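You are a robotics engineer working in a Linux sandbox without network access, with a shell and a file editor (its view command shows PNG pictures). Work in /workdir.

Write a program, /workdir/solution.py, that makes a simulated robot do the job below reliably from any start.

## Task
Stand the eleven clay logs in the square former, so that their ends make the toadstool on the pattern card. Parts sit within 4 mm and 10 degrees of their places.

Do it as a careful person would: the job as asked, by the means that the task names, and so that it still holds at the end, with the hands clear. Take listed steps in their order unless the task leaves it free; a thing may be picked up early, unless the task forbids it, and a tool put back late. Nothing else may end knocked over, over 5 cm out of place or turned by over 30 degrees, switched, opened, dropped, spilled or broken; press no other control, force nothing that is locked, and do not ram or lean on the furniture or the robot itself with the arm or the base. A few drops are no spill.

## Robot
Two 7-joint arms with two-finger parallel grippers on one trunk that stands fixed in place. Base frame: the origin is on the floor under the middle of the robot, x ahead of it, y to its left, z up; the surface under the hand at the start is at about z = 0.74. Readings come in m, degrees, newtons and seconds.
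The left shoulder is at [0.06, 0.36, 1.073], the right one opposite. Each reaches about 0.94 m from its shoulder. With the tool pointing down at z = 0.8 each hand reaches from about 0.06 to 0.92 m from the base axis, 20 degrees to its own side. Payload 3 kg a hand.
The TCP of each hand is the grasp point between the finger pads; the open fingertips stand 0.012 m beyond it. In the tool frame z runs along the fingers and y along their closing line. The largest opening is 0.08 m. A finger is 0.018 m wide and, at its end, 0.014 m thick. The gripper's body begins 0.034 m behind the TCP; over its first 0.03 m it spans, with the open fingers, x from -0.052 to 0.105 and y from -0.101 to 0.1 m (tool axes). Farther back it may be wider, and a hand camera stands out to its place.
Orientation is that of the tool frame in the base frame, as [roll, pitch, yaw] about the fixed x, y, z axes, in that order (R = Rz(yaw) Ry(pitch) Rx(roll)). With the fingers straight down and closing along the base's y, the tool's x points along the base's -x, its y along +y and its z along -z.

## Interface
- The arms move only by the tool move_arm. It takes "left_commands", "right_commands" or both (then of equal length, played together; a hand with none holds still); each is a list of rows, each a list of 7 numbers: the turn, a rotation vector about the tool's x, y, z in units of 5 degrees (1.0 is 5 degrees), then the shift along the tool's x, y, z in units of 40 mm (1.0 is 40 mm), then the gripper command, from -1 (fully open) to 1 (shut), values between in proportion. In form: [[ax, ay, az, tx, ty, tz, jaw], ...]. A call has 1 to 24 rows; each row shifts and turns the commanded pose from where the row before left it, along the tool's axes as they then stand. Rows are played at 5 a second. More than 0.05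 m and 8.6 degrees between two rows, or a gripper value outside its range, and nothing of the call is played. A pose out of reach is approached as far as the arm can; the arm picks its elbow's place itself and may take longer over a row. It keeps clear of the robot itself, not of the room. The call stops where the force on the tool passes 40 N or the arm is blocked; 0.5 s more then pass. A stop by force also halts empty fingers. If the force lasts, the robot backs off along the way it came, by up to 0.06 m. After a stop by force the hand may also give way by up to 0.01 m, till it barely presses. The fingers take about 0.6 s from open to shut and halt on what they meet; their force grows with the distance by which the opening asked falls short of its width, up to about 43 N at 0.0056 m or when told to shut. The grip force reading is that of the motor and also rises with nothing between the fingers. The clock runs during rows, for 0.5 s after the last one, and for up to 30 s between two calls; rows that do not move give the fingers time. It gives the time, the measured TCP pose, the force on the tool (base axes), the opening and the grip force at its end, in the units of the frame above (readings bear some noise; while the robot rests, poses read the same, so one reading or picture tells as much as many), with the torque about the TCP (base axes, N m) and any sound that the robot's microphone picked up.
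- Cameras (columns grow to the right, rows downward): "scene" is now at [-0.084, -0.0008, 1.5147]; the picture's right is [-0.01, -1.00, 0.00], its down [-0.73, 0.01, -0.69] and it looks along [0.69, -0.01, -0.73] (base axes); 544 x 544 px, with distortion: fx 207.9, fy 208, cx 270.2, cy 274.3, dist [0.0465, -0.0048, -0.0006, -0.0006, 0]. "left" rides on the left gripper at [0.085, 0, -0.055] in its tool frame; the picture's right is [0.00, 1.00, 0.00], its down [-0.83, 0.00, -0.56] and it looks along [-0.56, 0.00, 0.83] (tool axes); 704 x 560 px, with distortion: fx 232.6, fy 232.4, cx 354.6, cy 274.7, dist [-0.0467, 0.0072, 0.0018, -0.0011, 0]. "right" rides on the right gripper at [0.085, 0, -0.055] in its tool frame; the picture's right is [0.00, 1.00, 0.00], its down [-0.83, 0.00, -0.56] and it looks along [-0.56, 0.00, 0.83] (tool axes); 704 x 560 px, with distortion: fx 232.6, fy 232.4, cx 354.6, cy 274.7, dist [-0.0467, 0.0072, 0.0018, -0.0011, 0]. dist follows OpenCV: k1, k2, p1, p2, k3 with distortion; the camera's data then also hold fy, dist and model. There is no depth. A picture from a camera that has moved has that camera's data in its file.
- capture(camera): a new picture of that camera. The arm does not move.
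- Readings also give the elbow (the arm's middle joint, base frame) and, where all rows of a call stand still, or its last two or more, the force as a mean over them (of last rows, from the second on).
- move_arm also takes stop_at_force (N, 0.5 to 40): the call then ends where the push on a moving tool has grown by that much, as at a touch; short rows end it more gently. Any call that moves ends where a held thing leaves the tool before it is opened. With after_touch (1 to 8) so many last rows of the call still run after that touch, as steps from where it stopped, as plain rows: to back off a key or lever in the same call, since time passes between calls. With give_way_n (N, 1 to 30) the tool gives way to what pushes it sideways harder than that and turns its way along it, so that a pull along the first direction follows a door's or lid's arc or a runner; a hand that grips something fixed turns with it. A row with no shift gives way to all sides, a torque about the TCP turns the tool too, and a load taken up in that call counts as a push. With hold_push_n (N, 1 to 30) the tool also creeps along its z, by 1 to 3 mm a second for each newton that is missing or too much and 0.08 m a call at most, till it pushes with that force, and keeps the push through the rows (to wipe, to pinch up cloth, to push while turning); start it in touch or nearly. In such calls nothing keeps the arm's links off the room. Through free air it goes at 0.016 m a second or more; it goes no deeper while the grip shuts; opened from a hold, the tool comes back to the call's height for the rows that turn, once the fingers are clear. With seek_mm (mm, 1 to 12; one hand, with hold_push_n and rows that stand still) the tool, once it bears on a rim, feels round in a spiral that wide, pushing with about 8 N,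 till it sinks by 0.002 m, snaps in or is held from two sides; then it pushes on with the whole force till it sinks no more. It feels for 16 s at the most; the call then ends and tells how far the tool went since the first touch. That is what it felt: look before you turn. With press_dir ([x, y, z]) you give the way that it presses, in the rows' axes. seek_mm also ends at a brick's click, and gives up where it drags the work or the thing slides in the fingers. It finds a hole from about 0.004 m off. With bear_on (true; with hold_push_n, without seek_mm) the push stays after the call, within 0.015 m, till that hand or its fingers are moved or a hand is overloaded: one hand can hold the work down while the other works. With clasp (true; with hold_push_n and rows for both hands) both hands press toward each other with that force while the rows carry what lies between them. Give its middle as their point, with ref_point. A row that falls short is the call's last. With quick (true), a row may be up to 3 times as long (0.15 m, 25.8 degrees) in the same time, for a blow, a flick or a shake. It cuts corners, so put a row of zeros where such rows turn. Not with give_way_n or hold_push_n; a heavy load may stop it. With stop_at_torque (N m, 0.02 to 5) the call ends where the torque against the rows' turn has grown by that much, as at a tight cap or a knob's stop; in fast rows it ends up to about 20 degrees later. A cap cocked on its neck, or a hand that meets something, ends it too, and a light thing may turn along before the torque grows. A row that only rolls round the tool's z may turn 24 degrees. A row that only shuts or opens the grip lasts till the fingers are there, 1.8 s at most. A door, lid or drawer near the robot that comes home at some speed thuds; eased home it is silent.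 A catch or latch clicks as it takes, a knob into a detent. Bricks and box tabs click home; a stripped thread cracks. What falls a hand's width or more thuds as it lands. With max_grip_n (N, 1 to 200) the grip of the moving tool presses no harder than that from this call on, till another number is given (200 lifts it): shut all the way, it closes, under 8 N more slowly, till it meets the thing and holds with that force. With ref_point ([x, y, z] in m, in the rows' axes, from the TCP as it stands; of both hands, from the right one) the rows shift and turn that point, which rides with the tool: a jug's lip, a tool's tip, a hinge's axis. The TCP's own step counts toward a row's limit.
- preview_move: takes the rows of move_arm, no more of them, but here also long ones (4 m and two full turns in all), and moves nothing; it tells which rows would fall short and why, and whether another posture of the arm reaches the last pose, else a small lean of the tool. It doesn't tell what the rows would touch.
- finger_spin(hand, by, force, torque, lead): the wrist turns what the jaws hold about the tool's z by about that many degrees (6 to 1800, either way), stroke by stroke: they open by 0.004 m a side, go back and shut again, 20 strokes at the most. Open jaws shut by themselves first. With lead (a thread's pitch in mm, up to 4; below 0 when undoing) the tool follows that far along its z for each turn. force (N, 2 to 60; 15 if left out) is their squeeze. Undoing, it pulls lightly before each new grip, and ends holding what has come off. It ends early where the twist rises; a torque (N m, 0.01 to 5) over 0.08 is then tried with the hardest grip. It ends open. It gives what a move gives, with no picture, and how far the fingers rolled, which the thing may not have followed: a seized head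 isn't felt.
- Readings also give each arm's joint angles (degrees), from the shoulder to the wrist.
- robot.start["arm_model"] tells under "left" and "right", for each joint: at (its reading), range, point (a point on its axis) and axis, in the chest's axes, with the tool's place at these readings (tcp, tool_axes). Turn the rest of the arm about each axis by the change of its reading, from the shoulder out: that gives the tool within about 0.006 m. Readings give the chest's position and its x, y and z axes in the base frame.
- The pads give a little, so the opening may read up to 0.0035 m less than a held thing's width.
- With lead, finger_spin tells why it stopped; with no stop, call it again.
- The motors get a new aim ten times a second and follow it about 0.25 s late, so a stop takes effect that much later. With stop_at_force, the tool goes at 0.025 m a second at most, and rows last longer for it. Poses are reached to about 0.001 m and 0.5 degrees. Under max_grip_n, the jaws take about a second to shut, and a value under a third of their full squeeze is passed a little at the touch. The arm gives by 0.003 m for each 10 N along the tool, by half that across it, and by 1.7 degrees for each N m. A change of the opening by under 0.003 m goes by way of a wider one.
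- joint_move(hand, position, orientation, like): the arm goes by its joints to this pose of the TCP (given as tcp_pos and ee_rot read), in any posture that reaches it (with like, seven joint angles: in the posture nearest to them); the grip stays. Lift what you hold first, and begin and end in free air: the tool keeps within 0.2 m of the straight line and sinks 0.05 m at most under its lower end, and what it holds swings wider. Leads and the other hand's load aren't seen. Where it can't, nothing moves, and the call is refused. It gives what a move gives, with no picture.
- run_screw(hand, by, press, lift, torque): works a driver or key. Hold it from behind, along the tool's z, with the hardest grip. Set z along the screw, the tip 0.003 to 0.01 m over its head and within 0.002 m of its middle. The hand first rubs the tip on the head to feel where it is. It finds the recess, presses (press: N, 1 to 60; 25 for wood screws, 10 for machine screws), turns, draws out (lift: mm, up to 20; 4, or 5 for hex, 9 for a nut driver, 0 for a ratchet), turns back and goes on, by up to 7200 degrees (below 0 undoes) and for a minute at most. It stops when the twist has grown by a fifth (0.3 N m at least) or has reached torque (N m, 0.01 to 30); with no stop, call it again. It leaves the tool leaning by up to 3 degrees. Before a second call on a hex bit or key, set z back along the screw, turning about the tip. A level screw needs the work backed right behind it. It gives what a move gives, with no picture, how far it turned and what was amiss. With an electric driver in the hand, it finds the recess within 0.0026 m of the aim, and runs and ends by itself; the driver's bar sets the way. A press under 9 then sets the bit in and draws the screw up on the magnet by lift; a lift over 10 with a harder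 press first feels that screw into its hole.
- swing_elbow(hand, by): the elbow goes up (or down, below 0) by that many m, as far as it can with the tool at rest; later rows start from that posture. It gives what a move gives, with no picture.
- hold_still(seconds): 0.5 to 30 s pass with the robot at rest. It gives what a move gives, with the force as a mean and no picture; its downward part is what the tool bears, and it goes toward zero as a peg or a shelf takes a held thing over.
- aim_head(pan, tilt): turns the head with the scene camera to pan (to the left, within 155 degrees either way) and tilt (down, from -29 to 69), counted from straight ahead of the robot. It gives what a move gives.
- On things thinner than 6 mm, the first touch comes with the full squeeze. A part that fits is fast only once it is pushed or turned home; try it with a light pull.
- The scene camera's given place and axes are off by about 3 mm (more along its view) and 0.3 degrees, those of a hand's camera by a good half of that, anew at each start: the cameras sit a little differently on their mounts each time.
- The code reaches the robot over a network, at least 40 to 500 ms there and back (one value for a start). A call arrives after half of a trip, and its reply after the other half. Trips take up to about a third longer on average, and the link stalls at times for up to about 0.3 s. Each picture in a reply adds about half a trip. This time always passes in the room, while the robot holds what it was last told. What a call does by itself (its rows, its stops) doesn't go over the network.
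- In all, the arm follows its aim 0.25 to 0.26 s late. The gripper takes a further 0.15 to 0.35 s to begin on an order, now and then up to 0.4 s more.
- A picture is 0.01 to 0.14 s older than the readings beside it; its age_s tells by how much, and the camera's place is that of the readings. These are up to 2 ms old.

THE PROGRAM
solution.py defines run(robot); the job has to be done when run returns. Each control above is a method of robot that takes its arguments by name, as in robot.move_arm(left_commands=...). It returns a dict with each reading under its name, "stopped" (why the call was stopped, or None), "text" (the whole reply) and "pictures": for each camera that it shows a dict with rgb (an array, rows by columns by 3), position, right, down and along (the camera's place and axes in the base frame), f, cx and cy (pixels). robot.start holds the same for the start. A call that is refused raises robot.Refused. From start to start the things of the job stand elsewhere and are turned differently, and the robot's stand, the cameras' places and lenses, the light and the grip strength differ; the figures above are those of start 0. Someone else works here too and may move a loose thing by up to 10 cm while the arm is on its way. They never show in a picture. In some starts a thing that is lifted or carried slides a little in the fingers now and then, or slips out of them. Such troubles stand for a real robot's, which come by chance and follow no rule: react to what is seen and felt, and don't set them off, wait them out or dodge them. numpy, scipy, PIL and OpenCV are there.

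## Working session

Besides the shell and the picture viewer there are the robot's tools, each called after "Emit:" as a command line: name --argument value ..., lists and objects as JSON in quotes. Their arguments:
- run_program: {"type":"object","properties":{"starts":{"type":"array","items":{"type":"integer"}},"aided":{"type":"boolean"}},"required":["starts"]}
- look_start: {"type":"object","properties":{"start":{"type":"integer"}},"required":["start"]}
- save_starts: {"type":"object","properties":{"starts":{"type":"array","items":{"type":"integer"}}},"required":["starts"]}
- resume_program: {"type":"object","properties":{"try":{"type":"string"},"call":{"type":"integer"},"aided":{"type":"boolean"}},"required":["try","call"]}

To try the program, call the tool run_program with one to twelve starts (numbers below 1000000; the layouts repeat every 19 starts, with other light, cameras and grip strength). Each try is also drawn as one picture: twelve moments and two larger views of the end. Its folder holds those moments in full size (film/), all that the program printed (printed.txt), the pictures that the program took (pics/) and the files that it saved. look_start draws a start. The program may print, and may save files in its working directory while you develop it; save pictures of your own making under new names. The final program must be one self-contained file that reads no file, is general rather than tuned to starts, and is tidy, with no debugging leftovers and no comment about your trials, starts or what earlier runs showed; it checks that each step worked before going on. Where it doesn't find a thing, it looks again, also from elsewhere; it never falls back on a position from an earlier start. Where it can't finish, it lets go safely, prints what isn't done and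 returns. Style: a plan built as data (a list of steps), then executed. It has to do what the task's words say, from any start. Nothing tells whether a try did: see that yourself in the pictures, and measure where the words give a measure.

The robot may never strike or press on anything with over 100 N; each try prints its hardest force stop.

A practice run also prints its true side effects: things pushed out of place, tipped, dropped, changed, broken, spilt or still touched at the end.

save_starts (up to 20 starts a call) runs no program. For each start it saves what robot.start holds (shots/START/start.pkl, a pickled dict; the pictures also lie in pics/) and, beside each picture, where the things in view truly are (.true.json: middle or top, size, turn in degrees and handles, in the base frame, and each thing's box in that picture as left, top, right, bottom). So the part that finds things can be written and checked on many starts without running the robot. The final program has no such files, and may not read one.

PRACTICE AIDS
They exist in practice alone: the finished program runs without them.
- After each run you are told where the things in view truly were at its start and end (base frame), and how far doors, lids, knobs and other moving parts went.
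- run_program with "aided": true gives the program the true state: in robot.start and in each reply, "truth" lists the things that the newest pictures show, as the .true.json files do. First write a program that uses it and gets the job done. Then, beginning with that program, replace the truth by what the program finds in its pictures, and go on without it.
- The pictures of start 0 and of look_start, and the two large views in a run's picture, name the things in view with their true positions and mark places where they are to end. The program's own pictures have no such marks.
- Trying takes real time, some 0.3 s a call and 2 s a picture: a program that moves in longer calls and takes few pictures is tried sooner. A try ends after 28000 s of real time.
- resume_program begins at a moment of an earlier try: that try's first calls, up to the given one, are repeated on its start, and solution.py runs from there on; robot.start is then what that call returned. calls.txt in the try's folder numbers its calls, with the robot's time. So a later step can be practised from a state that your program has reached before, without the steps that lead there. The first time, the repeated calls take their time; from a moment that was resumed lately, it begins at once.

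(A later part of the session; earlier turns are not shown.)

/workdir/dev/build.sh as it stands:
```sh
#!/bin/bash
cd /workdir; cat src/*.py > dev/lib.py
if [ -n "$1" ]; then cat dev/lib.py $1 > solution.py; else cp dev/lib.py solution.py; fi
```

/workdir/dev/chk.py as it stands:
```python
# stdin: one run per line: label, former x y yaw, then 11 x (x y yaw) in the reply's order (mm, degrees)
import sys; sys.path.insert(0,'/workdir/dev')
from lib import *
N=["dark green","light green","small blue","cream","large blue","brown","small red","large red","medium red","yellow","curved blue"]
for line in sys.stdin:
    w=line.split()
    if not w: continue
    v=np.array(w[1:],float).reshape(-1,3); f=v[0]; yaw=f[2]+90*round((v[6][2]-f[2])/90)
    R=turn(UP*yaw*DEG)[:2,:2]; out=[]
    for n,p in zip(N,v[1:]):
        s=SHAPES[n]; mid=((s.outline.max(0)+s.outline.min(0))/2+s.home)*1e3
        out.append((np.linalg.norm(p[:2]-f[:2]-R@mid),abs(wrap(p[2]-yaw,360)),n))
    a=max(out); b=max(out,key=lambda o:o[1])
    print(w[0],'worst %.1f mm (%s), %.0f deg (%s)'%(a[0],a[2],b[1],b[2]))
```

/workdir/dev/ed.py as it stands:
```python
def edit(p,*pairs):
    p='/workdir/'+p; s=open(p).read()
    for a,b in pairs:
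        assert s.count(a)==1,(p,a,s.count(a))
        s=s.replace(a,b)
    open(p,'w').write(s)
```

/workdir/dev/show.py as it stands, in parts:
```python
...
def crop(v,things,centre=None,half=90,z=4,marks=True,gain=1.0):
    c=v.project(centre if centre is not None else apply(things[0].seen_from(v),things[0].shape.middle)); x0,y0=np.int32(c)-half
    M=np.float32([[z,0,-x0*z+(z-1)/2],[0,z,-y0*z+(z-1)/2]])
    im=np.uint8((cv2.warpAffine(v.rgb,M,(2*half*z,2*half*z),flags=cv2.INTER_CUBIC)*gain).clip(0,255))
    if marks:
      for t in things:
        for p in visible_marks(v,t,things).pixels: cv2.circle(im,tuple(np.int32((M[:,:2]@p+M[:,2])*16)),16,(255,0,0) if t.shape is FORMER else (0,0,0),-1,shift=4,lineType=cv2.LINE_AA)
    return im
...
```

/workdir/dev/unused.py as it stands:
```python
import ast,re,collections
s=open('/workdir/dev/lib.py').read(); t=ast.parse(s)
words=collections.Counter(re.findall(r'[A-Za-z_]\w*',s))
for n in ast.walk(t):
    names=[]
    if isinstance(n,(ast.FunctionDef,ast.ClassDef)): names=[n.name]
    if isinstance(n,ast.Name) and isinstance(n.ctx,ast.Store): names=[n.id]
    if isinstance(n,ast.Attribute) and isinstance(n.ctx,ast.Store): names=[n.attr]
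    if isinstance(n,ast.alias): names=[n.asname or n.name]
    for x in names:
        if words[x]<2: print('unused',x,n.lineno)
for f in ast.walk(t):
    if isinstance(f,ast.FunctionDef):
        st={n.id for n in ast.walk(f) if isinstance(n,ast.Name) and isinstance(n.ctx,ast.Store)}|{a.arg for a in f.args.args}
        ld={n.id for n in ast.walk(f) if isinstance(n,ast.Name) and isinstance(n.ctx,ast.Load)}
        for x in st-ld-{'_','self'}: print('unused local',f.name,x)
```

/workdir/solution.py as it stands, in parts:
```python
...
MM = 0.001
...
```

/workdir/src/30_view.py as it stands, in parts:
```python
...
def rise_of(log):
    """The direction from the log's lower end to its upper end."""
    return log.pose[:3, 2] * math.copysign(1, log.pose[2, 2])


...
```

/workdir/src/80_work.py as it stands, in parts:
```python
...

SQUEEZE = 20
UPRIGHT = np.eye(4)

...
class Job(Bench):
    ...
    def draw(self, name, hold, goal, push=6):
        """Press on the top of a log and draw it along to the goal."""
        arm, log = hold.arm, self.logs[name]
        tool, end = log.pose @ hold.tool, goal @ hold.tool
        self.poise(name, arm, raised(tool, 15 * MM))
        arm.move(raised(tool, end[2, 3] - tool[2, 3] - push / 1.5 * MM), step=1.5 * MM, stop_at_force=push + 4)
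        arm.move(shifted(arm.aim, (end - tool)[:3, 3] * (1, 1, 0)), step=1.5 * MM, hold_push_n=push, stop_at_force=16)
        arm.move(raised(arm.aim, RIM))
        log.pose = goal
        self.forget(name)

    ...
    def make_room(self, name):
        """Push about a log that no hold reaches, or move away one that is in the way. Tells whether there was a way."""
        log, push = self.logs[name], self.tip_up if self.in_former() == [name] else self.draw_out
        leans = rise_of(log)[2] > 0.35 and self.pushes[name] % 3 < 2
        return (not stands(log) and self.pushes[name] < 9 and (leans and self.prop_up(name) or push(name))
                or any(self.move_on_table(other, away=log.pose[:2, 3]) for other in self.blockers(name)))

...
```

```bash
cd /workdir; export OMP_NUM_THREADS=1; python - <<'E'
import sys; sys.path.insert(0,'dev'); from ed import edit
edit('src/80_work.py',
('''- push / 1.5 * MM), step''','''- push * GIVE), step'''),
('''SQUEEZE = 20
''','''SQUEEZE = 20  # newtons
GIVE = 0.65 * MM  # how far past a touch the hand is sent for each newton of push
'''),
('''leans = rise_of(log)[2] > 0.35 and''','''leans = 0.35 < rise_of(log)[2] < 0.99 and'''))
E
dev/build.sh; awk 'length>130' src/*.py; python dev/unused.py; cp solution.py dev/final_g.py; cat src/30_view.py src/35_fit.py src/40_find.py; sed -n '/def poise/,/# In the former/p' src/80_work.py | sed -n '1,30p;44,56p;78,95p'
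```

```text
# ---------------------------------------------------------------- pictures and model fitting

OPPONENT = np.float32([[0.33, 0.33, 0.33], [0.8, -0.8, 0.0], [0.4, 0.4, -0.8]])
SLOPE_FILTER = np.float32([[-0.027, -0.216, -0.484, 0, 0.484, 0.216, 0.027]])


def sample(image, pixels):
    """The image's values at a two-dimensional array of pixels."""
    return cv2.remap(image, np.float32(pixels), None, cv2.INTER_LINEAR, borderMode=cv2.BORDER_REPLICATE)


def camera_pose(picture):
    left, _, right = np.linalg.svd(np.array([picture["right"], picture["down"], picture["along"]], float).T)
    return pose_of(left @ right, picture["position"])


class Mount:
    """Where a hand's camera is said to sit on the tool, and where it is found to sit."""

    def __init__(self, stated):
        self.stated, self.pose = stated, stated.copy()


class View:
    def __init__(self, picture, tool, mount, opening):
        self.tool, self.mount = tool, mount
        self.fingers = hand_shape(opening)
        self.rgb = np.ascontiguousarray(picture["rgb"], np.uint8)
        self.focal = np.array([picture["f"], picture.get("fy", picture["f"])])
        self.centre = np.array([picture["cx"], picture["cy"]])
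        self.dist = np.array(picture.get("dist", np.zeros(5)), float)
        self.size = np.array(self.rgb.shape[1::-1])
        self.maps = {}

    @property
    def camera(self):
        return self.tool @ self.mount.pose

    @property
    def eye(self):
        return self.camera[:3, 3]

    def project(self, points):
        """Pixels of points; those behind or far beside the camera land far outside the picture."""
        local = apply(inverse(self.camera), points)
        depth = np.maximum(local[..., 2], 1e-4)
        x, y = local[..., 0] / depth, local[..., 1] / depth
        k1, k2, p1, p2, k3 = self.dist
        r2 = np.minimum(x * x + y * y, 5.0)
        radial = 1 + r2 * (k1 + r2 * (k2 + r2 * k3))
        cx, cy = x.clip(-2.3, 2.3), y.clip(-2.3, 2.3)
        bent = np.stack([x * radial + 2 * p1 * cx * cy + p2 * (r2 + 2 * cx * cx),
                         y * radial + 2 * p2 * cx * cy + p1 * (r2 + 2 * cy * cy)], -1)
        return (bent * self.focal + self.centre).clip(-5000, 5000)

    def rays(self, pixels):
        matrix = np.array([[self.focal[0], 0, self.centre[0]], [0, self.focal[1], self.centre[1]], [0, 0, 1]])
        flat = cv2.undistortPointsIter(np.float64(pixels).reshape(-1, 1, 2), matrix, self.dist, None, None, (1, 20, 0))
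        return np.c_[flat[:, 0], np.ones(len(flat))] @ self.camera[:3, :3].T

    def inside(self, pixels, border=4):
        columns, rows = pixels[..., 0], pixels[..., 1]
        return (np.minimum(columns, rows) > border) & (columns < self.size[0] - 1 - border) & (rows < self.size[1] - 1 - border)

    @cached_property
    def clear(self):
        """1 where the hand does not hide the room."""
        grid = np.stack(np.meshgrid(*(np.arange(1.5, length, 4) for length in self.size)), -1)
        hidden = self.fingers.hides(self.tool, self.eye, self.eye + 0.3 * unit(self.rays(grid)), 1.5 * MM)
        return cv2.resize(np.uint8(~hidden).reshape(grid.shape[:2]), self.rgb.shape[1::-1])

    def colour_map(self, colour):
        """How well each pixel matches the colour, from 0 to 255. Grey counts where it has edges."""
        if colour not in self.maps:
            levels = np.log(cv2.GaussianBlur(np.float32(self.rgb), (0, 0), 0.8) + 3)
            width, height = self.size
            palm = np.median(levels[height * 7 // 8::2, width // 6:-width // 6:2].reshape(-1, 3), axis=0)
            red, green, blue = cv2.split(levels - palm)
            redness, blueness, spread = TINTS[colour]
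            red, blue = red - green, blue - green
            strength = ((red * redness + blue * blueness) / (redness ** 2 + blueness ** 2)).clip(SHEEN, 1)
            stray = ((red - strength * redness) ** 2 + (blue - strength * blueness) ** 2) / spread ** 2
            match = np.exp(-stray.clip(max=4) ** 2)
            if colour == "red":
                match = np.maximum(match, ndimage.binary_fill_holes(match > 0.3))
            if colour == "grey":
                slope = np.hypot(*np.gradient(green))
                match = cv2.GaussianBlur(match * (slope / 0.03).clip(0, 1), (0, 0), 1.5)
            self.maps[colour] = np.uint8(match * 255)
        return self.maps[colour]

    def shows(self, colour, pixels):
        return sample(self.colour_map(colour), pixels) / np.float32(255)

    def sees(self, pixels):
        return self.inside(pixels) & (sample(self.clear, pixels) > 0)


@dataclass(eq=False)
class Thing:
    """A solid at a pose: in the base frame, or in the tool frame of the hand that holds it."""
    shape: Solid
    pose: np.ndarray
    held: bool = False
    score: float = 0.0

    def seen_from(self, view):
        return view.tool @ self.pose if self.held else self.pose

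    def moved(self, pose):
        return Thing(self.shape, pose, self.held)


def stands(log):
    return lean_of(log.pose) < 6 * DEG


def middle_of(log):
    return apply(log.pose, UP * LOG_HEIGHT / 2)


def rise_of(log):
    """The direction from the log's lower end to its upper end."""
    return log.pose[:3, 2] * math.copysign(1, log.pose[2, 2])


def top_of(log, along=0.0):
    """The point on the log that is straight over its middle, or over a point so far nearer to its upper end."""
    plumb = middle_of(log) + rise_of(log) * along + np.outer(np.arange(0, LOG_HEIGHT, 0.5 * MM), UP)
    return plumb[(log.shape.gaps(log.pose, plumb) > 0).argmax()]


@dataclass
class Marks:
    """Points on a thing's edges as one view should show them."""
    points: np.ndarray
    pixels: np.ndarray
    normals: np.ndarray
    rim: np.ndarray
    bright: np.ndarray

    def only(self, keep):
        return Marks(*(values[keep] for values in vars(self).values()))


def may_overlap(view, one, other):
    sights = [apply(item.seen_from(view), item.shape.middle) - view.eye for item in (one, other)]
    spans = [math.asin(min(item.shape.radius / np.linalg.norm(sight), 1)) for item, sight in zip((one, other), sights)]
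    return unit(sights[0]) @ unit(sights[1]) > math.cos(sum(spans))


def visible_marks(view, thing, others):
    shape, pose, eye = thing.shape, thing.seen_from(view), view.eye
    sight = unit(apply(inverse(pose), eye) - shape.points)
    one, other = (sight * shape.face).sum(1), (sight * shape.other_face).sum(1)
    points = apply(pose, shape.points)
    pixels = view.project(points)
    keep = np.flatnonzero((np.maximum(one, other) > 0.02) & view.inside(pixels))
    blockers = [(shape, pose, -0.15 * MM)] * (len(shape.pieces) > 1) + [(view.fingers, view.tool, 0.6 * MM)]
    blockers += [(item.shape, item.seen_from(view), 0.2 * MM) for item in others
                 if item.shape is not shape and may_overlap(view, item, thing)]
    for solid, where, margin in blockers:
        if len(keep):
            keep = keep[~solid.hides(where, eye, points[keep], margin)]
    points, pixels, one, other = points[keep], pixels[keep], one[keep], other[keep]
    along = view.project(points + shape.tangents[keep] @ pose[:3, :3].T * 0.1 * MM) - pixels
    normals = unit(along)[:, ::-1] * (1, -1)
    faces = np.array([shape.face[keep], shape.other_face[keep]])
    seen, beyond = np.where((one > 0.02)[:, None], faces, faces[::-1])
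    outward = beyond - seen * (seen * beyond).sum(1)[:, None]
    outward = view.project(points + outward @ pose[:3, :3].T * 0.1 * MM) - pixels
    normals *= np.where((normals * outward).sum(1) < 0, -1, 1)[:, None]
    marks = Marks(shape.points[keep], pixels, normals, np.minimum(one, other) < 0.02, shape.bright[keep])
    return marks.only(np.linalg.norm(along, axis=1) > 0.02)


def measure_edges(view, marks, reach):
    """For each mark, the offset in pixels to the clearest edge across it, and that edge's contrast."""
    offsets = np.arange(-reach - 2, reach + 2.01, 0.5)
    lines = marks.pixels[:, None] + marks.normals[:, None] * offsets[None, :, None]
    along = (marks.normals[:, ::-1] * (1, -1))[:, None]
    profile = sum(np.float32(sample(view.rgb, lines + along * step)) for step in (-1, 0, 1)) / 3
    slope = cv2.filter2D(cv2.transform(profile, OPPONENT), -1, SLOPE_FILTER)
    slope[..., 0] *= np.where(marks.bright[:, None] & (slope[..., 0] > 0), 0.1, 1)
    contrast = np.sqrt(np.einsum("ijk,ijk->ij", slope, slope))
    peaks = (contrast >= np.roll(contrast, 1, 1)) & (contrast >= np.roll(contrast, -1, 1)) & (np.abs(offsets) <= reach)
    best = (contrast * peaks * np.exp(-0.5 * (offsets / reach) ** 2)).argmax(1).clip(1, len(offsets) - 2)
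    rows = np.arange(len(best))
    low, top, high = (contrast[rows, best + k] for k in (-1, 0, 1))
    fine = (0.5 * (high - low) / np.maximum(2 * top - low - high, 1e-6)).clip(-0.5, 0.5)
    return offsets[best] + 0.5 * fine, top * peaks[rows, best]


# How far a thing may be from where it is thought to be: shifts, then turns, in its outer axes.
RESTING = np.array([1.0, 1.0, 1e-6, 1e-6, 1e-6, 1.0])
LOOSE = np.array([10 * MM] * 3 + [20 * DEG] * 3)
SEATED = np.array([1 * MM, 1 * MM, 1e-6, 1e-6, 1e-6, 2 * DEG])
WEDGED = np.array([1 * MM, 1 * MM, 1 * MM, 1 * DEG, 1 * DEG, 2 * DEG])
SCALED = np.array([3 * MM] * 3 + [1e-6, 1e-6, 5 * DEG])
IN_FINGERS = np.array([0.5 * MM, 1 * MM, 2 * MM, 1 * DEG, 0.3 * DEG, 2 * DEG])
SWUNG = np.array([1 * MM, 1 * MM, 2 * MM, 2 * DEG, 6 * DEG, 2 * DEG])
MOUNT_DOUBT = np.array([2 * MM] * 3 + [0.2 * DEG] * 3)


def stiffness(doubt, lever):
    """What holds a pose where it is, when the doubt is about a point at this lever from its origin."""
    at_point = np.eye(6)
    at_point[:3, 3:] = np.cross(np.eye(3), lever).T
    return at_point.T * doubt ** -2.0 @ at_point


def fit(things, views, others=(), reaches=(5, 3, 1.5), doubt=RESTING, calibrate=False):
    """Move the things till their edges lie on those in the pictures, and score each by how many do.

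    A held thing turns about the pads. With calibrate, the cameras' mounts are adjusted too.
    """
    mounts = list({id(view.mount): view.mount for view in views}.values()) if calibrate else []
    blocks = list(things) + mounts
    anchors = [thing.pose for thing in things] + [mount.stated for mount in mounts]
    springs = block_diag(*(stiffness(doubt, thing.held * (UP * PAD_END - thing.pose[:3, 3])) for thing in things),
                         *[np.diag(MOUNT_DOUBT ** -2.0)] * len(mounts))
    blockers = list(things) + list(others)
    for reach in reaches:
        found = []
        for view, thing in itertools.product(views, things):
            marks = visible_marks(view, thing, blockers)
            if len(marks.points) > 3:
                offsets, contrast = measure_edges(view, marks, reach)
                weights = (contrast / 8).clip(0, 1) ** 2 * np.where(marks.rim, 1, thing.shape.crease_weight)
                found.append((view, thing, marks, marks.pixels + marks.normals * offsets[:, None], weights))
        for scale in (0.5 * reach, 0.3 * reach, 0.25 * reach):
            normal = springs.copy()
            pull = springs @ np.concatenate([np.concatenate(difference(block.pose, anchor))
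                                             for block, anchor in zip(blocks, anchors)])
            for view, thing, marks, targets, weights in found:
                points = apply(thing.seen_from(view), marks.points)
                pixels = view.project(points[:, None] + np.vstack([np.zeros(3), np.eye(3) * 1e-5]))
                misses = ((targets - pixels[:, 0]) * marks.normals).sum(1)
                slopes = ((pixels[:, 1:] - pixels[:, :1]) * marks.normals[:, None]).sum(2) / 1e-5
                in_tool, slopes_in_tool = apply(inverse(view.tool), points), slopes @ view.tool[:3, :3]
                terms = [(thing, in_tool, slopes_in_tool) if thing.held else (thing, points, slopes)]
                terms += [(view.mount, in_tool, -slopes_in_tool)] * calibrate
                columns = np.concatenate([6 * blocks.index(block) + np.arange(6) for block, _, _ in terms])
                jacobian = np.hstack([np.c_[slope, np.cross(at - block.pose[:3, 3], slope)] for block, at, slope in terms])
                weighted = jacobian.T * weights / (1 + (misses / scale) ** 2) ** 2
                normal[np.ix_(columns, columns)] += weighted @ jacobian
                pull[columns] += weighted @ misses
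            for block, step in zip(blocks, np.linalg.solve(normal, pull).reshape(-1, 6)):
                block.pose = nudged(block.pose, step)
    for thing in things:
        hits = total = 0.0
        for view, _, marks, targets, weights in (entry for entry in found if entry[1] is thing):
            misses = ((targets - view.project(apply(thing.seen_from(view), marks.points))) * marks.normals).sum(1)
            worth = np.where(marks.rim, 1, thing.shape.crease_weight)
            hits += (np.exp(-0.5 * (misses / (0.4 * reaches[-1])) ** 2) * (weights / worth * 8).clip(0, 1) * worth).sum()
            total += worth.sum()
        thing.score = hits / (total + 5)


# ---------------------------------------------------------------- searching the table

LAYER = 4 * MM
WORKSPACE = np.array([(0.25, -0.6), (1.1, 0.55)])


def probes(colour, points, weight=1.0):
    """Points where a colour should show, or with a weight below 0 should not."""
    return [(colour, point, weight / len(points)) for point in points]


def log_probes(shape):
    shadow = shape.outline[ConvexHull(shape.outline).vertices]
    outside = stacked(band(shadow, -7 * MM, -3 * MM, 4.5 * MM), LAYER, LOG_HEIGHT - LAYER)
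    return probes(shape.colour, shape.core) + probes(shape.colour, outside, -0.7)


def patch_probes(colour, height):
    """A patch of colour of a log's size, whatever way the log lies."""
    ring = np.array([level(angle) for angle in angles(360, 30)])
    return probes(colour, ring * 8 * MM + UP * height) + probes(colour, ring * 45 * MM + UP * height, -1.0)


def former_probes():
    inside = np.vstack([stacked(band(square(OUTER), 0, 6 * MM, 6 * MM), RIM),
                        stacked(band(square(FLANGE), 0, 7 * MM, 7 * MM), LEDGE)])
    return probes("grey", inside) + probes("grey", stacked(band(square(FLANGE), -18 * MM, -8 * MM, 10 * MM), 0), -0.7)


def block_probes():
    top = square(1) * BLOCK_HALF
    return (probes("wood", stacked(band(top, 2 * MM, 12 * MM, 10 * MM), BLOCK_HEIGHT))
            + probes("wood", stacked(band(top, -18 * MM, -8 * MM, 10 * MM), BLOCK_HEIGHT), -1.0))


def card_probes():
    lower = [CELLS[name] for name in ("dark green", "light green", "small blue", "cream", "large blue")]
    return [probe for colour, corners in lower
            for probe in probes(colour, on_print(band(np.array(corners) * MM, 0.5 * MM, 3 * MM, 3.2 * MM)), 0.2)]


class Evidence:
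    """How strongly the views agree on each colour, on level grids over a patch of the table."""

    def __init__(self, views, corners, step):
        self.views, self.step = views, step
        self.grid = np.stack(np.meshgrid(*(np.arange(a, b, step) for a, b in zip(*corners)), indexing="ij"), -1)
        self.layers = {}

    def add_layers(self, marks):
        wanted = {(colour, round(point[2] / LAYER)) for colour, point, _ in marks} - set(self.layers)
        unseen = np.full(self.grid.shape[:2], 0.03, np.float32)
        for layer in {layer for _, layer in wanted}:
            points = np.dstack([self.grid, np.full(self.grid.shape[:2], TABLE + layer * LAYER)])
            sights = [(view, pixels, np.float32(view.sees(pixels)))
                      for view in self.views for pixels in [np.float32(view.project(points))]]
            for colour in (colour for colour, other in wanted if other == layer):
                agreed = sum((view.shows(colour, pixels) * seen for view, pixels, seen in sights), unseen)
                self.layers[colour, layer] = agreed / (sum(seen for _, _, seen in sights) + 0.1)

    def match(self, marks, yaw):
        total = np.zeros(self.grid.shape[:2], np.float32)
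        points = np.array([point for _, point, _ in marks]) @ turn(UP * yaw).T / (self.step, self.step, LAYER)
        rows, columns = total.shape
        for (colour, _, weight), (i, j, layer) in zip(marks, np.round(points).astype(int).tolist()):
            if abs(i) < rows and abs(j) < columns:
                part = self.layers[colour, layer][max(i, 0):rows + min(i, 0), max(j, 0):columns + min(j, 0)]
                total[max(-i, 0):rows - max(i, 0), max(-j, 0):columns - max(j, 0)] += weight * part
        return total

    def search(self, marks, yaws, count=1, allowed=None):
        """The places that match best, each as its score and a pose for each yaw, the best one first."""
        self.add_layers(marks)
        scores = np.array([self.match(marks, yaw) for yaw in yaws])
        if allowed:
            scores[:, ~allowed(self.grid)] = -1
        places, near = [], math.ceil(10 * MM / self.step)
        for _ in range(count):
            i, j = np.unravel_index(scores.max(0).argmax(), scores.shape[1:])
            rows, columns = slice(max(i - near, 0), i + near + 1), slice(max(j - near, 0), j + near + 1)
            patch = scores[:, rows, columns].reshape(len(yaws), -1)
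            spots = self.grid[rows, columns].reshape(-1, 2)[patch.argmax(1)]
            places.append((patch.max(), [flat_pose(*spots[k], TABLE, yaws[k]) for k in np.argsort(-patch.max(1))]))
            scores[:, max(i - 2 * near, 0):i + 2 * near, max(j - 2 * near, 0):j + 2 * near] = -1
        return places


def share_seen(view, thing, others):
    return len(visible_marks(view, thing, others).points) / len(thing.shape.points)


def colour_at(view, colour, points, others):
    """How well the view shows the colour at the points, and which of them it sees at all."""
    pixels = view.project(points)[None]
    seen = view.sees(pixels)[0]
    for item in others:
        seen &= ~item.shape.hides(item.seen_from(view), view.eye, points, 0)
    return view.shows(colour, pixels)[0], seen


def colour_share(thing, points, views, others):
    """Of these points of a log, how many of the visible ones show the log's colour."""
    matches = [[0.0]]
    for view in views:
        near = [item for item in others if item.shape is not thing.shape and may_overlap(view, item, thing)]
        shown, seen = colour_at(view, thing.shape.colour, apply(thing.seen_from(view), points), near)
        matches.append(shown[seen])
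    return float(np.concatenate(matches).mean())


def free_share(log, others):
    """How much of a log is not inside other things."""
    core = apply(log.pose, log.shape.core)
    return np.all([item.shape.gaps(item.pose, core) > -MM for item in others if item.shape is not log.shape], axis=0).mean()


def best_fit(shape, poses, views, others, doubt=RESTING):
    """Fit a log from each of the poses, in the views that show the place best, and keep the best fit."""
    trials = [Thing(shape, pose) for pose in poses]
    views = sorted(views, key=lambda view: -share_seen(view, trials[0], others)
                   / np.linalg.norm(view.eye - poses[0][:3, 3]))[:4]
    for count, reaches in ((1 if doubt is RESTING else 3, (7, 4, 2)), (4, (4, 2.5, 1.5))):
        for trial in trials:
            fit([trial], views[:count], others, reaches, doubt)
        kinds = []
        for trial in sorted(trials, key=lambda trial: -trial.score):
            if all(apart(trial.pose, kind.pose, 3 * MM, 10 * DEG) for kind in kinds):
                kinds.append(trial)
        trials = kinds[:4]
    for trial in trials:
        trial.score *= min(colour_share(trial, shape.core, views, others) / 0.6, 1) * free_share(trial, others)
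    return max(trials, key=lambda trial: trial.score)


def best_packed(shape, poses, views, others):
    """Fit a log that stands among others. Their edges run close to its own, so the colour of its top counts too."""
    trials = [Thing(shape, pose) for pose in poses]
    for trial in trials:
        fit([trial], views, others, (4, 2.5), SEATED if len(views) == 1 else WEDGED)
        top = colour_share(trial, shape.top, views, others)
        trial.score = trial.score * min(top / 0.8, 1) ** 2 + 0.15 * top
    return max(trials, key=lambda trial: trial.score)


def best_former(poses, views, others, reaches):
    """Fit the former from each of the poses. Its edges run side by side, so the best fit is then tried a little aside."""
    for reaches in (reaches, (2.5, 1.5)):
        trials = [Thing(FORMER, pose) for pose in poses]
        for trial in trials:
            fit([trial], views, others, reaches)
        best = max(trials, key=lambda trial: trial.score)
        poses = [best.pose] + [shifted(best.pose, step) for step in stacked(square(1.3 * MM), 0)]
    return best


def find_standing(names, views, others, allowed):
    """The best reading of the views as these logs standing on the table, no two in one place."""
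    evidence, found = Evidence(views, WORKSPACE, 3.5 * MM), {}
    for colour in {CELLS[name][0] for name in names}:
        group = [SHAPES[name] for name in names if CELLS[name][0] == colour]
        options = [[best_fit(shape, poses, views, others)
                    for score, poses in evidence.search(log_probes(shape), angles(360, 24), len(group) + 1, allowed)
                    if score > 0.35] + [None] for shape in group]
        readings = [[log for log in reading if log] for reading in itertools.product(*options)]
        best = max((reading for reading in readings
                    if all(apart(a.pose, b.pose, 12 * MM, math.inf) for a, b in itertools.combinations(reading, 2))),
                   key=lambda reading: sum(log.score - 0.3 for log in reading))
        found.update({log.shape.name: log for log in best})
    return found


class Hull:
    """The space around a spot that no view denies a colour, on a grid."""
    STEP, SIZE = 3 * MM, 31

    def __init__(self, colour, spot, views, others):
        self.origin = np.r_[spot[:2] - self.STEP * (self.SIZE // 2), TABLE - self.STEP]
        points = self.origin + self.STEP * box(*[range(self.SIZE)] * 3)
        near = [item for item in others if np.linalg.norm(item.pose[:2, 3] - spot[:2]) < 0.12]
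        shown, seen = np.swapaxes([colour_at(view, colour, points, near) for view in views], 0, 1)
        agreed = np.where(seen, shown, 1).min(0) * np.minimum(0.4 + 0.25 * seen.sum(0), 1)
        free = np.all([points[:, 2] > TABLE] + [item.shape.gaps(item.pose, points) > -MM for item in near], axis=0)
        self.values = ndimage.gaussian_filter(np.float32(agreed * free).reshape([self.SIZE] * 3), 0.6)
        blurred = ndimage.gaussian_filter(self.values, 2.5, mode="constant")
        self.heart, self.strength = np.array(np.unravel_index(blurred.argmax(), blurred.shape)), blurred.max()
        self.middle = self.origin + self.STEP * self.heart

    def poses(self, shape, rotations, count):
        """The poses, among these turns, in which the log lies best within the hull."""
        margin = 20
        values, strides = np.pad(self.values, margin).ravel(), (self.SIZE + 2 * margin) ** np.array([2, 1, 0])
        middles = self.heart + box(*[range(-4, 5)] * 3).astype(int)
        body, starts, found = shape.core[::2] - UP * LOG_HEIGHT / 2, (middles + margin) @ strides, []
        for rotation in rotations:
            scores = values[starts[:, None] + np.round(body @ rotation.T / self.STEP).astype(int) @ strides].mean(1)
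            middle = self.origin + self.STEP * middles[scores.argmax()]
            found.append((scores.max(), pose_of(rotation, middle - rotation @ UP * LOG_HEIGHT / 2)))
        return [pose for _, pose in sorted(found, key=lambda pair: -pair[0])[:count]]


def fit_anyhow(shape, expected, hull, floor, views, others):
    """Fit a log that may stand, lie or lean. Of fits that are about as good, the simpler one is taken.

    A log whose ends are almost alike is taken to be upright if it stands, and else to point as expected.
    """
    def flat(rest, count):
        rotations = [turn(UP * yaw) @ shape.rests[rest][0][:3, :3] for yaw in angles(360, 15)]
        poses = [raised(pose, floor - shape.lowest(pose)) for pose in hull.poses(shape, rotations, count)]
        return best_fit(shape, poses, views, others)

    def leaning(count):
        rough = best_fit(shape, hull.poses(shape, Rotation.random(count, count).as_matrix(), 40), views, others, LOOSE)
        poses = [rough.pose @ end @ flat_pose(0, 0, 0, roll) for end, _, _ in shape.rests[:2] for roll in angles(360, 20)]
        return best_fit(shape, poses, views, others, LOOSE)

    fits = [(0.0, flat(0, 16))] + [(0.02, flat(rest, 8)) for rest in {end for _, end, _ in shape.rests[1:]}]
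    for count in (2500, 600, 400, 200, 100):
        if max(log.score for _, log in fits) < 0.7:
            fits.append((0.06, leaning(count)))
    score, pose = max(((log.score - handicap, log.pose) for handicap, log in fits), key=lambda pair: pair[0])
    if shape.flip is not None and pose[:3, 2] @ (expected[:3, 2] + 2 * UP) < -0.5:
        pose = shape.other_way_up(pose)
    upright = flat_pose(*pose[:2, 3], floor, yaw_of(pose))
    return Thing(shape, pose if apart(pose, upright, 2.5 * MM, 3 * DEG) else upright, score=score)
    def poise(self, name, arm, pose):
        self.pushes[name] += 1
        self.use(arm)
        arm.asked_opening, self.approved = 0, False
        self.travel(arm, pose)

    def draw(self, name, hold, goal, push=6):
        """Press on the top of a log and draw it along to the goal."""
        arm, log = hold.arm, self.logs[name]
        tool, end = log.pose @ hold.tool, goal @ hold.tool
        self.poise(name, arm, raised(tool, 15 * MM))
        arm.move(raised(tool, end[2, 3] - tool[2, 3] - push * GIVE), step=1.5 * MM, stop_at_force=push + 4)
        arm.move(shifted(arm.aim, (end - tool)[:3, 3] * (1, 1, 0)), step=1.5 * MM, hold_push_n=push, stop_at_force=16)
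        arm.move(raised(arm.aim, RIM))
        log.pose = goal
        self.forget(name)

    def draw_lying(self, name, goal):
        """Tells whether there was a way. The log may sink as it is drawn, so a hand with room to follow it is better."""
        def cost(hold):
            return cost_along(hold, track, room) + min(cost_along(hold, [raised(pose, -8 * MM) for pose in track], room), 12)

        log, room = self.logs[name], self.room(without=name)
        track = np.linspace(log.pose, goal, 12)
        hold = cheapest(touches(log, self.arms), cost)[1]
        if hold:
            self.draw(name, hold, goal)
        return bool(hold)

    def draw_out(self, name):
        return any(self.draw_lying(name, goal) for cost, goal in sorted(goals, key=lambda pair: pair[0]) if cost < math.inf)

    def prop_up(self, name):
        """Draw the upper end of a leaning log over its foot. Tells whether there was a way."""
        log, room = self.logs[name], self.room(without=name)
        holds, step = props(log, self.arms)
        track = np.linspace(log.pose, shifted(log.pose, step), 6)
        hold = cheapest(holds, lambda hold: cost_along(hold, track, room))[1]
        if hold:
            self.draw(name, hold, track[-1], push=2)
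        return bool(hold)

    def tip_up(self, name):
        self.forget(name)
        return True

    def make_room(self, name):
        """Push about a log that no hold reaches, or move away one that is in the way. Tells whether there was a way."""
        log, push = self.logs[name], self.tip_up if self.in_former() == [name] else self.draw_out
        leans = 0.35 < rise_of(log)[2] < 0.99 and self.pushes[name] % 3 < 2
        return (not stands(log) and self.pushes[name] < 9 and (leans and self.prop_up(name) or push(name))
                or any(self.move_on_table(other, away=log.pose[:2, 3]) for other in self.blockers(name)))

    # In the former
```

Emit:
run_program --starts '[135,136,137,138,139,140]'

```text
start 135: the program ran to its end; ended at 489 s after 249 calls; force stops 0; side effects: none; picture: runs/058_start135/film.png
truly, at the start (base frame, m): square cane former middle [0.709, 0.019, 0.756], turned 73.0 degrees; dark green clay log middle [0.581, -0.067, 0.76], turned -110.0 degrees; light green clay log middle [0.58, -0.119, 0.76], turned 173.0 degrees; small blue clay log middle [0.781, -0.12, 0.76], turned 36.0 degrees; cream clay log middle [0.61, 0.091, 0.76], turned 77.0 degrees; large blue clay log middle [0.692, -0.145, 0.76], turned -89.0 degrees; brown clay log middle [0.545, 0.041, 0.76], turned 1.0 degrees; small red clay log middle [0.431, -0.063, 0.76], turned -128.0 degrees; large red clay log middle [0.569, 0.182, 0.76], turned 87.0 degrees; medium red clay log middle [0.628, -0.174, 0.76], turned -153.0 degrees; yellow clay log middle [0.823, 0.198, 0.76], turned -128.0 degrees; curved blue clay log middle [0.466, -0.212, 0.76], turned 106.0 degrees; tiny purple toadstool middle [0.469, 0.312, 0.758],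 turned -90.0 degrees; stone well middle [0.537, 0.31, 0.75], turned -90.0 degrees; baking pin middle [0.622, -0.435, 0.818], turned -90.0 degrees; blue garden seat middle [0.599, 0.31, 0.755], turned -102.0 degrees
truly, at the end (base frame, m): square cane former middle [0.709, 0.019, 0.756], turned 73.0 degrees; dark green clay log middle [0.685, 0.04, 0.77], turned -106.0 degrees; light green clay log middle [0.675, 0.01, 0.77], turned -108.0 degrees; small blue clay log middle [0.708, 0.044, 0.77], turned -107.0 degrees; cream clay log middle [0.697, 0.028, 0.77], turned -106.0 degrees; large blue clay log middle [0.696, 0.001, 0.77], turned -107.0 degrees; brown clay log middle [0.71, 0.02, 0.77], turned -107.0 degrees; small red clay log middle [0.733, 0.037, 0.77], turned -107.0 degrees; large red clay log middle [0.729, 0.013, 0.77], turned -107.0 degrees; medium red clay log middle [0.72, -0.006, 0.77], turned -107.0 degrees; yellow clay log middle [0.737, 0.033, 0.77], turned -107.0 degrees; curved blue clay log middle [0.724, -0.009, 0.77], turned -106.0 degrees; baking pin middle [0.622, -0.435, 0.818], turned -90.0 degrees; garden base middle [0.582, 0.562, 0.753], turned -90.0 degrees; baking pin middle [0.672, -0.435, 0.818], turned -90.0 degrees; steel baking rack middle [0.672, -0.585, 0.763], turned -90.0 degrees
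Trying to stand the medium red log in its place: the medium red log is not as it was.
Trying to stand the medium red log in its place: the medium red log has moved in the fingers.
The toadstool stands in the former.

start 136: the program ran to its end; ended at 867 s after 419 calls; force stops 0; side effects: none; picture: runs/058_start136/film.png
truly, at the start (base frame, m): square cane former middle [0.428, 0.003, 0.756], turned 112.0 degrees; dark green clay log middle [0.698, 0.125, 0.76], turned -100.0 degrees; light green clay log middle [0.598, 0.128, 0.76], turned -159.0 degrees; small blue clay log middle [0.753, 0.097, 0.76], turned 94.0 degrees; cream clay log middle [0.728, -0.023, 0.76], turned 91.0 degrees; large blue clay log middle [0.642, 0.0, 0.76], turned 41.0 degrees; brown clay log middle [0.601, 0.215, 0.76], turned -50.0 degrees; small red clay log middle [0.724, 0.021, 0.76], turned 54.0 degrees; large red clay log middle [0.58, 0.012, 0.76], turned -3.0 degrees; medium red clay log middle [0.762, -0.071, 0.76], turned 34.0 degrees; yellow clay log middle [0.773, 0.01, 0.76], turned -130.0 degrees; curved blue clay log middle [0.593, -0.096, 0.76], turned -143.0 degrees; tiny purple toadstool middle [0.469, 0.412, 0.758], turned -90.0 degrees; stone well middle [0.537, 0.41, 0.75], turned -90.0 degrees; tiny yellow toadstool middle [0.482, 0.477, 0.758], turned -90.0 degrees; baking pin middle [0.622, -0.335, 0.818], turned -90.0 degrees
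truly, at the end (base frame, m): square cane former middle [0.428, 0.003, 0.756], turned 112.0 degrees; dark green clay log middle [0.397, 0.004, 0.77], turned -68.0 degrees; light green clay log middle [0.408, -0.027, 0.77], turned -69.0 degrees; small blue clay log middle [0.412, 0.021, 0.77], turned -68.0 degrees; cream clay log middle [0.414, 0.002, 0.77], turned -68.0 degrees; large blue clay log middle [0.429, -0.02, 0.77], turned -68.0 degrees; brown clay log middle [0.428, 0.004, 0.77], turned -68.0 degrees; small red clay log middle [0.436, 0.033, 0.77], turned -69.0 degrees; large red clay log middle [0.447, 0.011, 0.77], turned -68.0 degrees; medium red clay log middle [0.452, -0.009, 0.77], turned -68.0 degrees; yellow clay log middle [0.44, 0.033, 0.77], turned -68.0 degrees; curved blue clay log middle [0.458, -0.011, 0.77], turned -69.0 degrees; rose arch middle [0.605, 0.484, 0.768], turned -82.0 degrees; orange snail middle [0.546, 0.484, 0.756], turned -70.0 degrees; tiny yellow toadstool middle [0.482, 0.477, 0.758], turned -90.0 degrees; picket fence middle [0.655, 0.484, 0.755], turned -93.0 degrees
Trying to stand the small blue log in its place: the small blue log has moved in the fingers.
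Trying to have no log in the fingers: the small blue log slipped out of the fingers.
Trying to stand the large blue log in its place: the large blue log met something above the rim.
The toadstool stands in the former.

start 137: the program ran to its end; ended at 476 s after 244 calls; force stops 0; side effects: none; picture: runs/058_start137/film.png
truly, at the start (base frame, m): square cane former middle [0.698, -0.104, 0.756], turned -92.0 degrees; dark green clay log middle [0.671, -0.241, 0.76], turned 48.0 degrees; light green clay log middle [0.712, 0.095, 0.76], turned 19.0 degrees; small blue clay log middle [0.615, -0.012, 0.76], turned -54.0 degrees; cream clay log middle [0.574, -0.135, 0.76], turned 156.0 degrees; large blue clay log middle [0.676, -0.371, 0.76], turned 38.0 degrees; brown clay log middle [0.54, 0.057, 0.76], turned 149.0 degrees; small red clay log middle [0.671, 0.149, 0.76], turned -151.0 degrees; large red clay log middle [0.616, 0.153, 0.76], turned -121.0 degrees; medium red clay log middle [0.586, -0.088, 0.76], turned 17.0 degrees; yellow clay log middle [0.786, 0.134, 0.76], turned -22.0 degrees; curved blue clay log middle [0.462, -0.22, 0.76], turned -6.0 degrees; blue garden seat middle [0.599, 0.26, 0.755], turned -102.0 degrees; stone well middle [0.537, 0.26, 0.75], turned -90.0 degrees; tiny purple toadstool middle [0.469, 0.262, 0.758], turned -90.0 degrees; picket fence middle [0.652, 0.257, 0.755], turned -84.0 degrees
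truly, at the end (base frame, m): square cane former middle [0.698, -0.104, 0.756], turned -92.0 degrees; dark green clay log middle [0.67, -0.09, 0.77], turned -91.0 degrees; light green clay log middle [0.668, -0.122, 0.77], turned -93.0 degrees; small blue clay log middle [0.691, -0.08, 0.77], turned -91.0 degrees; cream clay log middle [0.684, -0.098, 0.77], turned -92.0 degrees; large blue clay log middle [0.689, -0.125, 0.77], turned -92.0 degrees; brown clay log middle [0.698, -0.103, 0.77], turned -92.0 degrees; small red clay log middle [0.717, -0.079, 0.77], turned -92.0 degrees; large red clay log middle [0.718, -0.104, 0.77], turned -92.0 degrees; medium red clay log middle [0.715, -0.124, 0.77], turned -92.0 degrees; yellow clay log middle [0.722, -0.082, 0.77], turned -94.0 degrees; curved blue clay log middle [0.719, -0.126, 0.77], turned -93.0 degrees; baking pin middle [0.622, -0.485, 0.818], turned -90.0 degrees; baking pin middle [0.672, -0.485, 0.818], turned -90.0 degrees; garden base middle [0.582, 0.512, 0.753], turned -90.0 degrees; baking pin middle [0.722, -0.485, 0.818], turned -90.0 degrees
The toadstool stands in the former.

start 138: the program ran to its end; ended at 472 s after 228 calls; force stops 0; side effects: none; picture: runs/058_start138/film.png
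truly, at the start (base frame, m): square cane former middle [0.717, 0.045, 0.756], turned -90.0 degrees; dark green clay log middle [0.656, 0.154, 0.76], turned -163.0 degrees; light green clay log middle [0.813, 0.074, 0.76], turned -32.0 degrees; small blue clay log middle [0.542, 0.025, 0.76], turned -176.0 degrees; cream clay log middle [0.832, 0.264, 0.76], turned 83.0 degrees; large blue clay log middle [0.834, -0.069, 0.76], turned 58.0 degrees; brown clay log middle [0.52, -0.043, 0.76], turned 73.0 degrees; small red clay log middle [0.581, -0.065, 0.76], turned -124.0 degrees; large red clay log middle [0.808, 0.21, 0.76], turned 60.0 degrees; medium red clay log middle [0.676, 0.218, 0.76], turned -36.0 degrees; yellow clay log middle [0.662, -0.111, 0.76], turned -92.0 degrees; curved blue clay log middle [0.607, 0.244, 0.76], turned -85.0 degrees; tiny purple toadstool middle [0.519, 0.412, 0.758], turned -90.0 degrees; stone well middle [0.587, 0.41, 0.75], turned -90.0 degrees; blue garden seat middle [0.649, 0.41, 0.755], turned -102.0 degrees; tiny yellow toadstool middle [0.532, 0.477, 0.758], turned -90.0 degrees
truly, at the end (base frame, m): square cane former middle [0.717, 0.045, 0.756], turned -90.0 degrees; dark green clay log middle [0.73, 0.074, 0.77], turned -179.0 degrees; light green clay log middle [0.697, 0.075, 0.77], turned 180.0 degrees; small blue clay log middle [0.74, 0.053, 0.77], turned -180.0 degrees; cream clay log middle [0.721, 0.059, 0.77], turned -180.0 degrees; large blue clay log middle [0.696, 0.053, 0.77], turned 180.0 degrees; brown clay log middle [0.718, 0.045, 0.77], turned 180.0 degrees; small red clay log middle [0.743, 0.027, 0.77], turned 179.0 degrees; large red clay log middle [0.719, 0.025, 0.77], turned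 179.0 degrees; medium red clay log middle [0.697, 0.028, 0.77], turned -180.0 degrees; yellow clay log middle [0.74, 0.022, 0.77], turned 180.0 degrees; curved blue clay log middle [0.694, 0.025, 0.77], turned 179.0 degrees; tiny yellow toadstool middle [0.532, 0.477, 0.758], turned -90.0 degrees; rose arch middle [0.655, 0.484, 0.768], turned -82.0 degrees; orange snail middle [0.596, 0.484, 0.756], turned -70.0 degrees; tiny orange toadstool middle [0.482, 0.547, 0.758], turned -90.0 degrees
The toadstool stands in the former.

start 139: the program ran to its end; ended at 497 s after 240 calls; force stops 0; side effects: none; picture: runs/058_start139/film.png
truly, at the start (base frame, m): square cane former middle [0.69, -0.019, 0.756], turned -111.0 degrees; dark green clay log middle [0.689, -0.149, 0.76], turned 179.0 degrees; light green clay log middle [0.68, -0.204, 0.76], turned 66.0 degrees; small blue clay log middle [0.554, 0.088, 0.76], turned -13.0 degrees; cream clay log middle [0.683, -0.279, 0.76], turned 28.0 degrees; large blue clay log middle [0.762, -0.358, 0.76], turned -47.0 degrees; brown clay log middle [0.531, -0.166, 0.76], turned 145.0 degrees; small red clay log middle [0.824, -0.171, 0.76], turned 78.0 degrees; large red clay log middle [0.837, -0.015, 0.76], turned 156.0 degrees; medium red clay log middle [0.539, -0.005, 0.76], turned 142.0 degrees; yellow clay log middle [0.73, 0.114, 0.76], turned 49.0 degrees; curved blue clay log middle [0.606, -0.16, 0.76], turned 93.0 degrees; tiny purple toadstool middle [0.519, 0.312, 0.758], turned -90.0 degrees; stone well middle [0.587, 0.31, 0.75], turned -90.0 degrees; blue garden seat middle [0.649, 0.31, 0.755], turned -102.0 degrees; baking pin middle [0.672, -0.435, 0.818],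 turned -90.0 degrees
truly, at the end (base frame, m): square cane former middle [0.69, -0.019, 0.756], turned -111.0 degrees; dark green clay log middle [0.668, 0.003, 0.77], turned -111.0 degrees; light green clay log middle [0.656, -0.026, 0.77], turned -112.0 degrees; small blue clay log middle [0.692, 0.005, 0.77], turned -111.0 degrees; cream clay log middle [0.679, -0.01, 0.77], turned -112.0 degrees; large blue clay log middle [0.675, -0.036, 0.77], turned -112.0 degrees; brown clay log middle [0.691, -0.019, 0.77], turned -112.0 degrees; small red clay log middle [0.716, -0.002, 0.77], turned -111.0 degrees; large red clay log middle [0.71, -0.026, 0.77], turned -111.0 degrees; medium red clay log middle [0.7, -0.044, 0.77], turned -111.0 degrees; yellow clay log middle [0.72, -0.006, 0.77], turned -111.0 degrees; curved blue clay log middle [0.704, -0.048, 0.77], turned -112.0 degrees; garden base middle [0.632, 0.562, 0.753], turned -90.0 degrees; baking pin middle [0.672, -0.435, 0.818], turned -90.0 degrees; tiny orange toadstool middle [0.482, 0.447, 0.758], turned -90.0 degrees; baking pin middle [0.722, -0.435, 0.818], turned -90.0 degrees
The toadstool stands in the former.

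start 140: the program ran to its end; ended at 645 s after 324 calls; force stops 0; side effects: none; picture: runs/058_start140/film.png
truly, at the start (base frame, m): square cane former middle [0.763, 0.036, 0.756], turned -70.0 degrees; dark green clay log middle [0.638, 0.172, 0.76], turned -148.0 degrees; light green clay log middle [0.541, 0.349, 0.76], turned 104.0 degrees; small blue clay log middle [0.603, 0.247, 0.76], turned 75.0 degrees; cream clay log middle [0.575, 0.081, 0.76], turned 54.0 degrees; large blue clay log middle [0.812, -0.084, 0.76], turned 163.0 degrees; brown clay log middle [0.579, 0.031, 0.76], turned 157.0 degrees; small red clay log middle [0.692, -0.078, 0.76], turned 95.0 degrees; large red clay log middle [0.753, 0.15, 0.76], turned 167.0 degrees; medium red clay log middle [0.638, 0.105, 0.76], turned 117.0 degrees; yellow clay log middle [0.745, 0.32, 0.76], turned -73.0 degrees; curved blue clay log middle [0.564, 0.149, 0.76], turned 33.0 degrees; baking pin middle [0.672, -0.285, 0.818], turned -90.0 degrees; baking pin middle [0.722, -0.285, 0.818], turned -90.0 degrees; tiny purple toadstool middle [0.519, 0.462, 0.758], turned -90.0 degrees; drilled pin block middle [0.722, -0.285, 0.754], turned -90.0 degrees
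truly, at the end (base frame, m): square cane former middle [0.762, 0.036, 0.756], turned -70.0 degrees; dark green clay log middle [0.793, 0.034, 0.77], turned 112.0 degrees; light green clay log middle [0.781, 0.063, 0.77], turned 112.0 degrees; small blue clay log middle [0.778, 0.017, 0.77], turned 111.0 degrees; cream clay log middle [0.776, 0.036, 0.77], turned 112.0 degrees; large blue clay log middle [0.761, 0.058, 0.77], turned 111.0 degrees; brown clay log middle [0.761, 0.035, 0.77], turned 112.0 degrees; small red clay log middle [0.754, 0.006, 0.77], turned 111.0 degrees; large red clay log middle [0.742, 0.028, 0.77], turned 112.0 degrees; medium red clay log middle [0.738, 0.048, 0.77], turned 112.0 degrees; yellow clay log middle [0.747, 0.007, 0.77], turned 110.0 degrees; curved blue clay log middle [0.732, 0.049, 0.77], turned 109.0 degrees; tiny yellow toadstool middle [0.532, 0.527, 0.758], turned -90.0 degrees; orange snail middle [0.596, 0.534, 0.756], turned -70.0 degrees; rose arch middle [0.655, 0.534, 0.768], turned -82.0 degrees; tiny orange toadstool middle [0.482, 0.597, 0.758], turned -90.0 degrees
Trying to stand the brown log in its place: the brown log slipped out of the fingers.
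The toadstool stands in the former.
```

```bash
cd /workdir; export OMP_NUM_THREADS=1; python dev/chk.py <<'E'
135 709 19 73 685 40 -106 675 10 -108 708 44 -107 697 28 -106 696 1 -107 710 20 -107 733 37 -107 729 13 -107 720 -6 -107 737 33 -107 724 -9 -106
136 428 3 112 397 4 -68 408 -27 -69 412 21 -68 414 2 -68 429 -20 -68 428 4 -68 436 33 -69 447 11 -68 452 -9 -68 440 33 -68 458 -11 -69
137 698 -104 -92 670 -90 -91 668 -122 -93 691 -80 -91 684 -98 -92 689 -125 -92 698 -103 -92 717 -79 -92 718 -104 -92 715 -124 -92 722 -82 -94 719 -126 -93
138 717 45 -90 730 74 -179 697 75 180 740 53 -180 721 59 -180 696 53 180 718 45 180 743 27 179 719 25 179 697 28 -180 740 22 180 694 25 179
139 690 -19 -111 668 3 -111 656 -26 -112 692 5 -111 679 -10 -112 675 -36 -112 691 -19 -112 716 -2 -111 710 -26 -111 700 -44 -111 720 -6 -111 704 -48 -112
140 762 36 -70 793 34 112 781 63 112 778 17 111 776 36 112 761 58 111 761 35 112 754 6 111 742 28 112 738 48 112 747 7 110 732 49 109
E
python - <<'E'
from PIL import Image
import glob, numpy as np
ims=[np.array(Image.open(sorted(glob.glob(f'runs/058_start{n}/pics/*.png'))[-2]).crop((235,155,475,395)).resize((300,300),Image.LANCZOS))[...,:3] for n in range(135,141)]
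Image.fromarray(np.vstack([np.hstack(ims[:3]),np.hstack(ims[3:])])).save('v/a.png')
E
```

```text
135 worst 1.7 mm (yellow), 1 deg (dark green)
136 worst 1.4 mm (medium red), 1 deg (light green)
137 worst 2.3 mm (curved blue), 2 deg (yellow)
138 worst 3.0 mm (curved blue), 1 deg (dark green)
139 worst 1.5 mm (small blue), 1 deg (light green)
140 worst 2.6 mm (light green), 2 deg (dark green)
```

View /workdir/v/a.png

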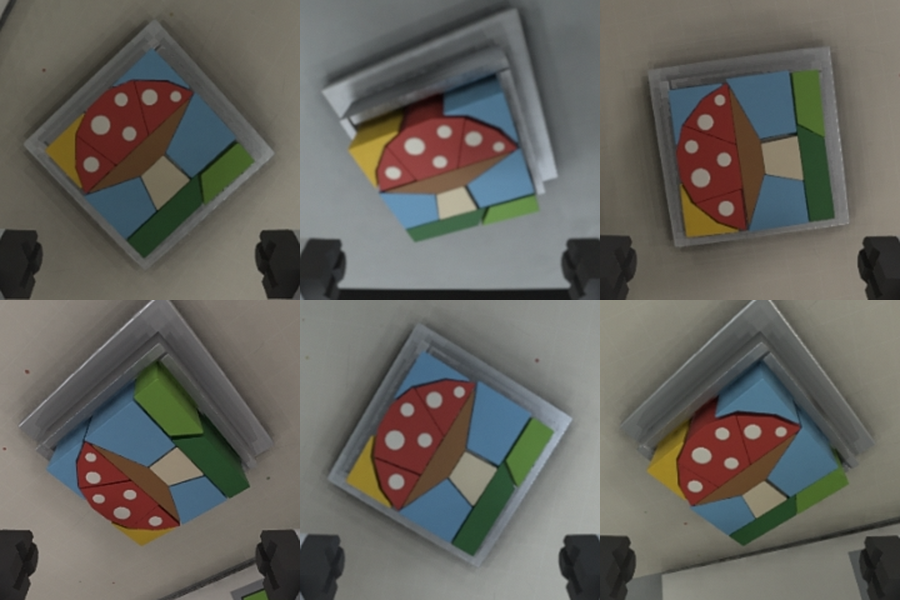

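```bash
cd /workdir; cmp solution.py dev/final_g.py && echo same; ls runs | tail -3
```

```text
same
058_start138
058_start139
058_start140
```

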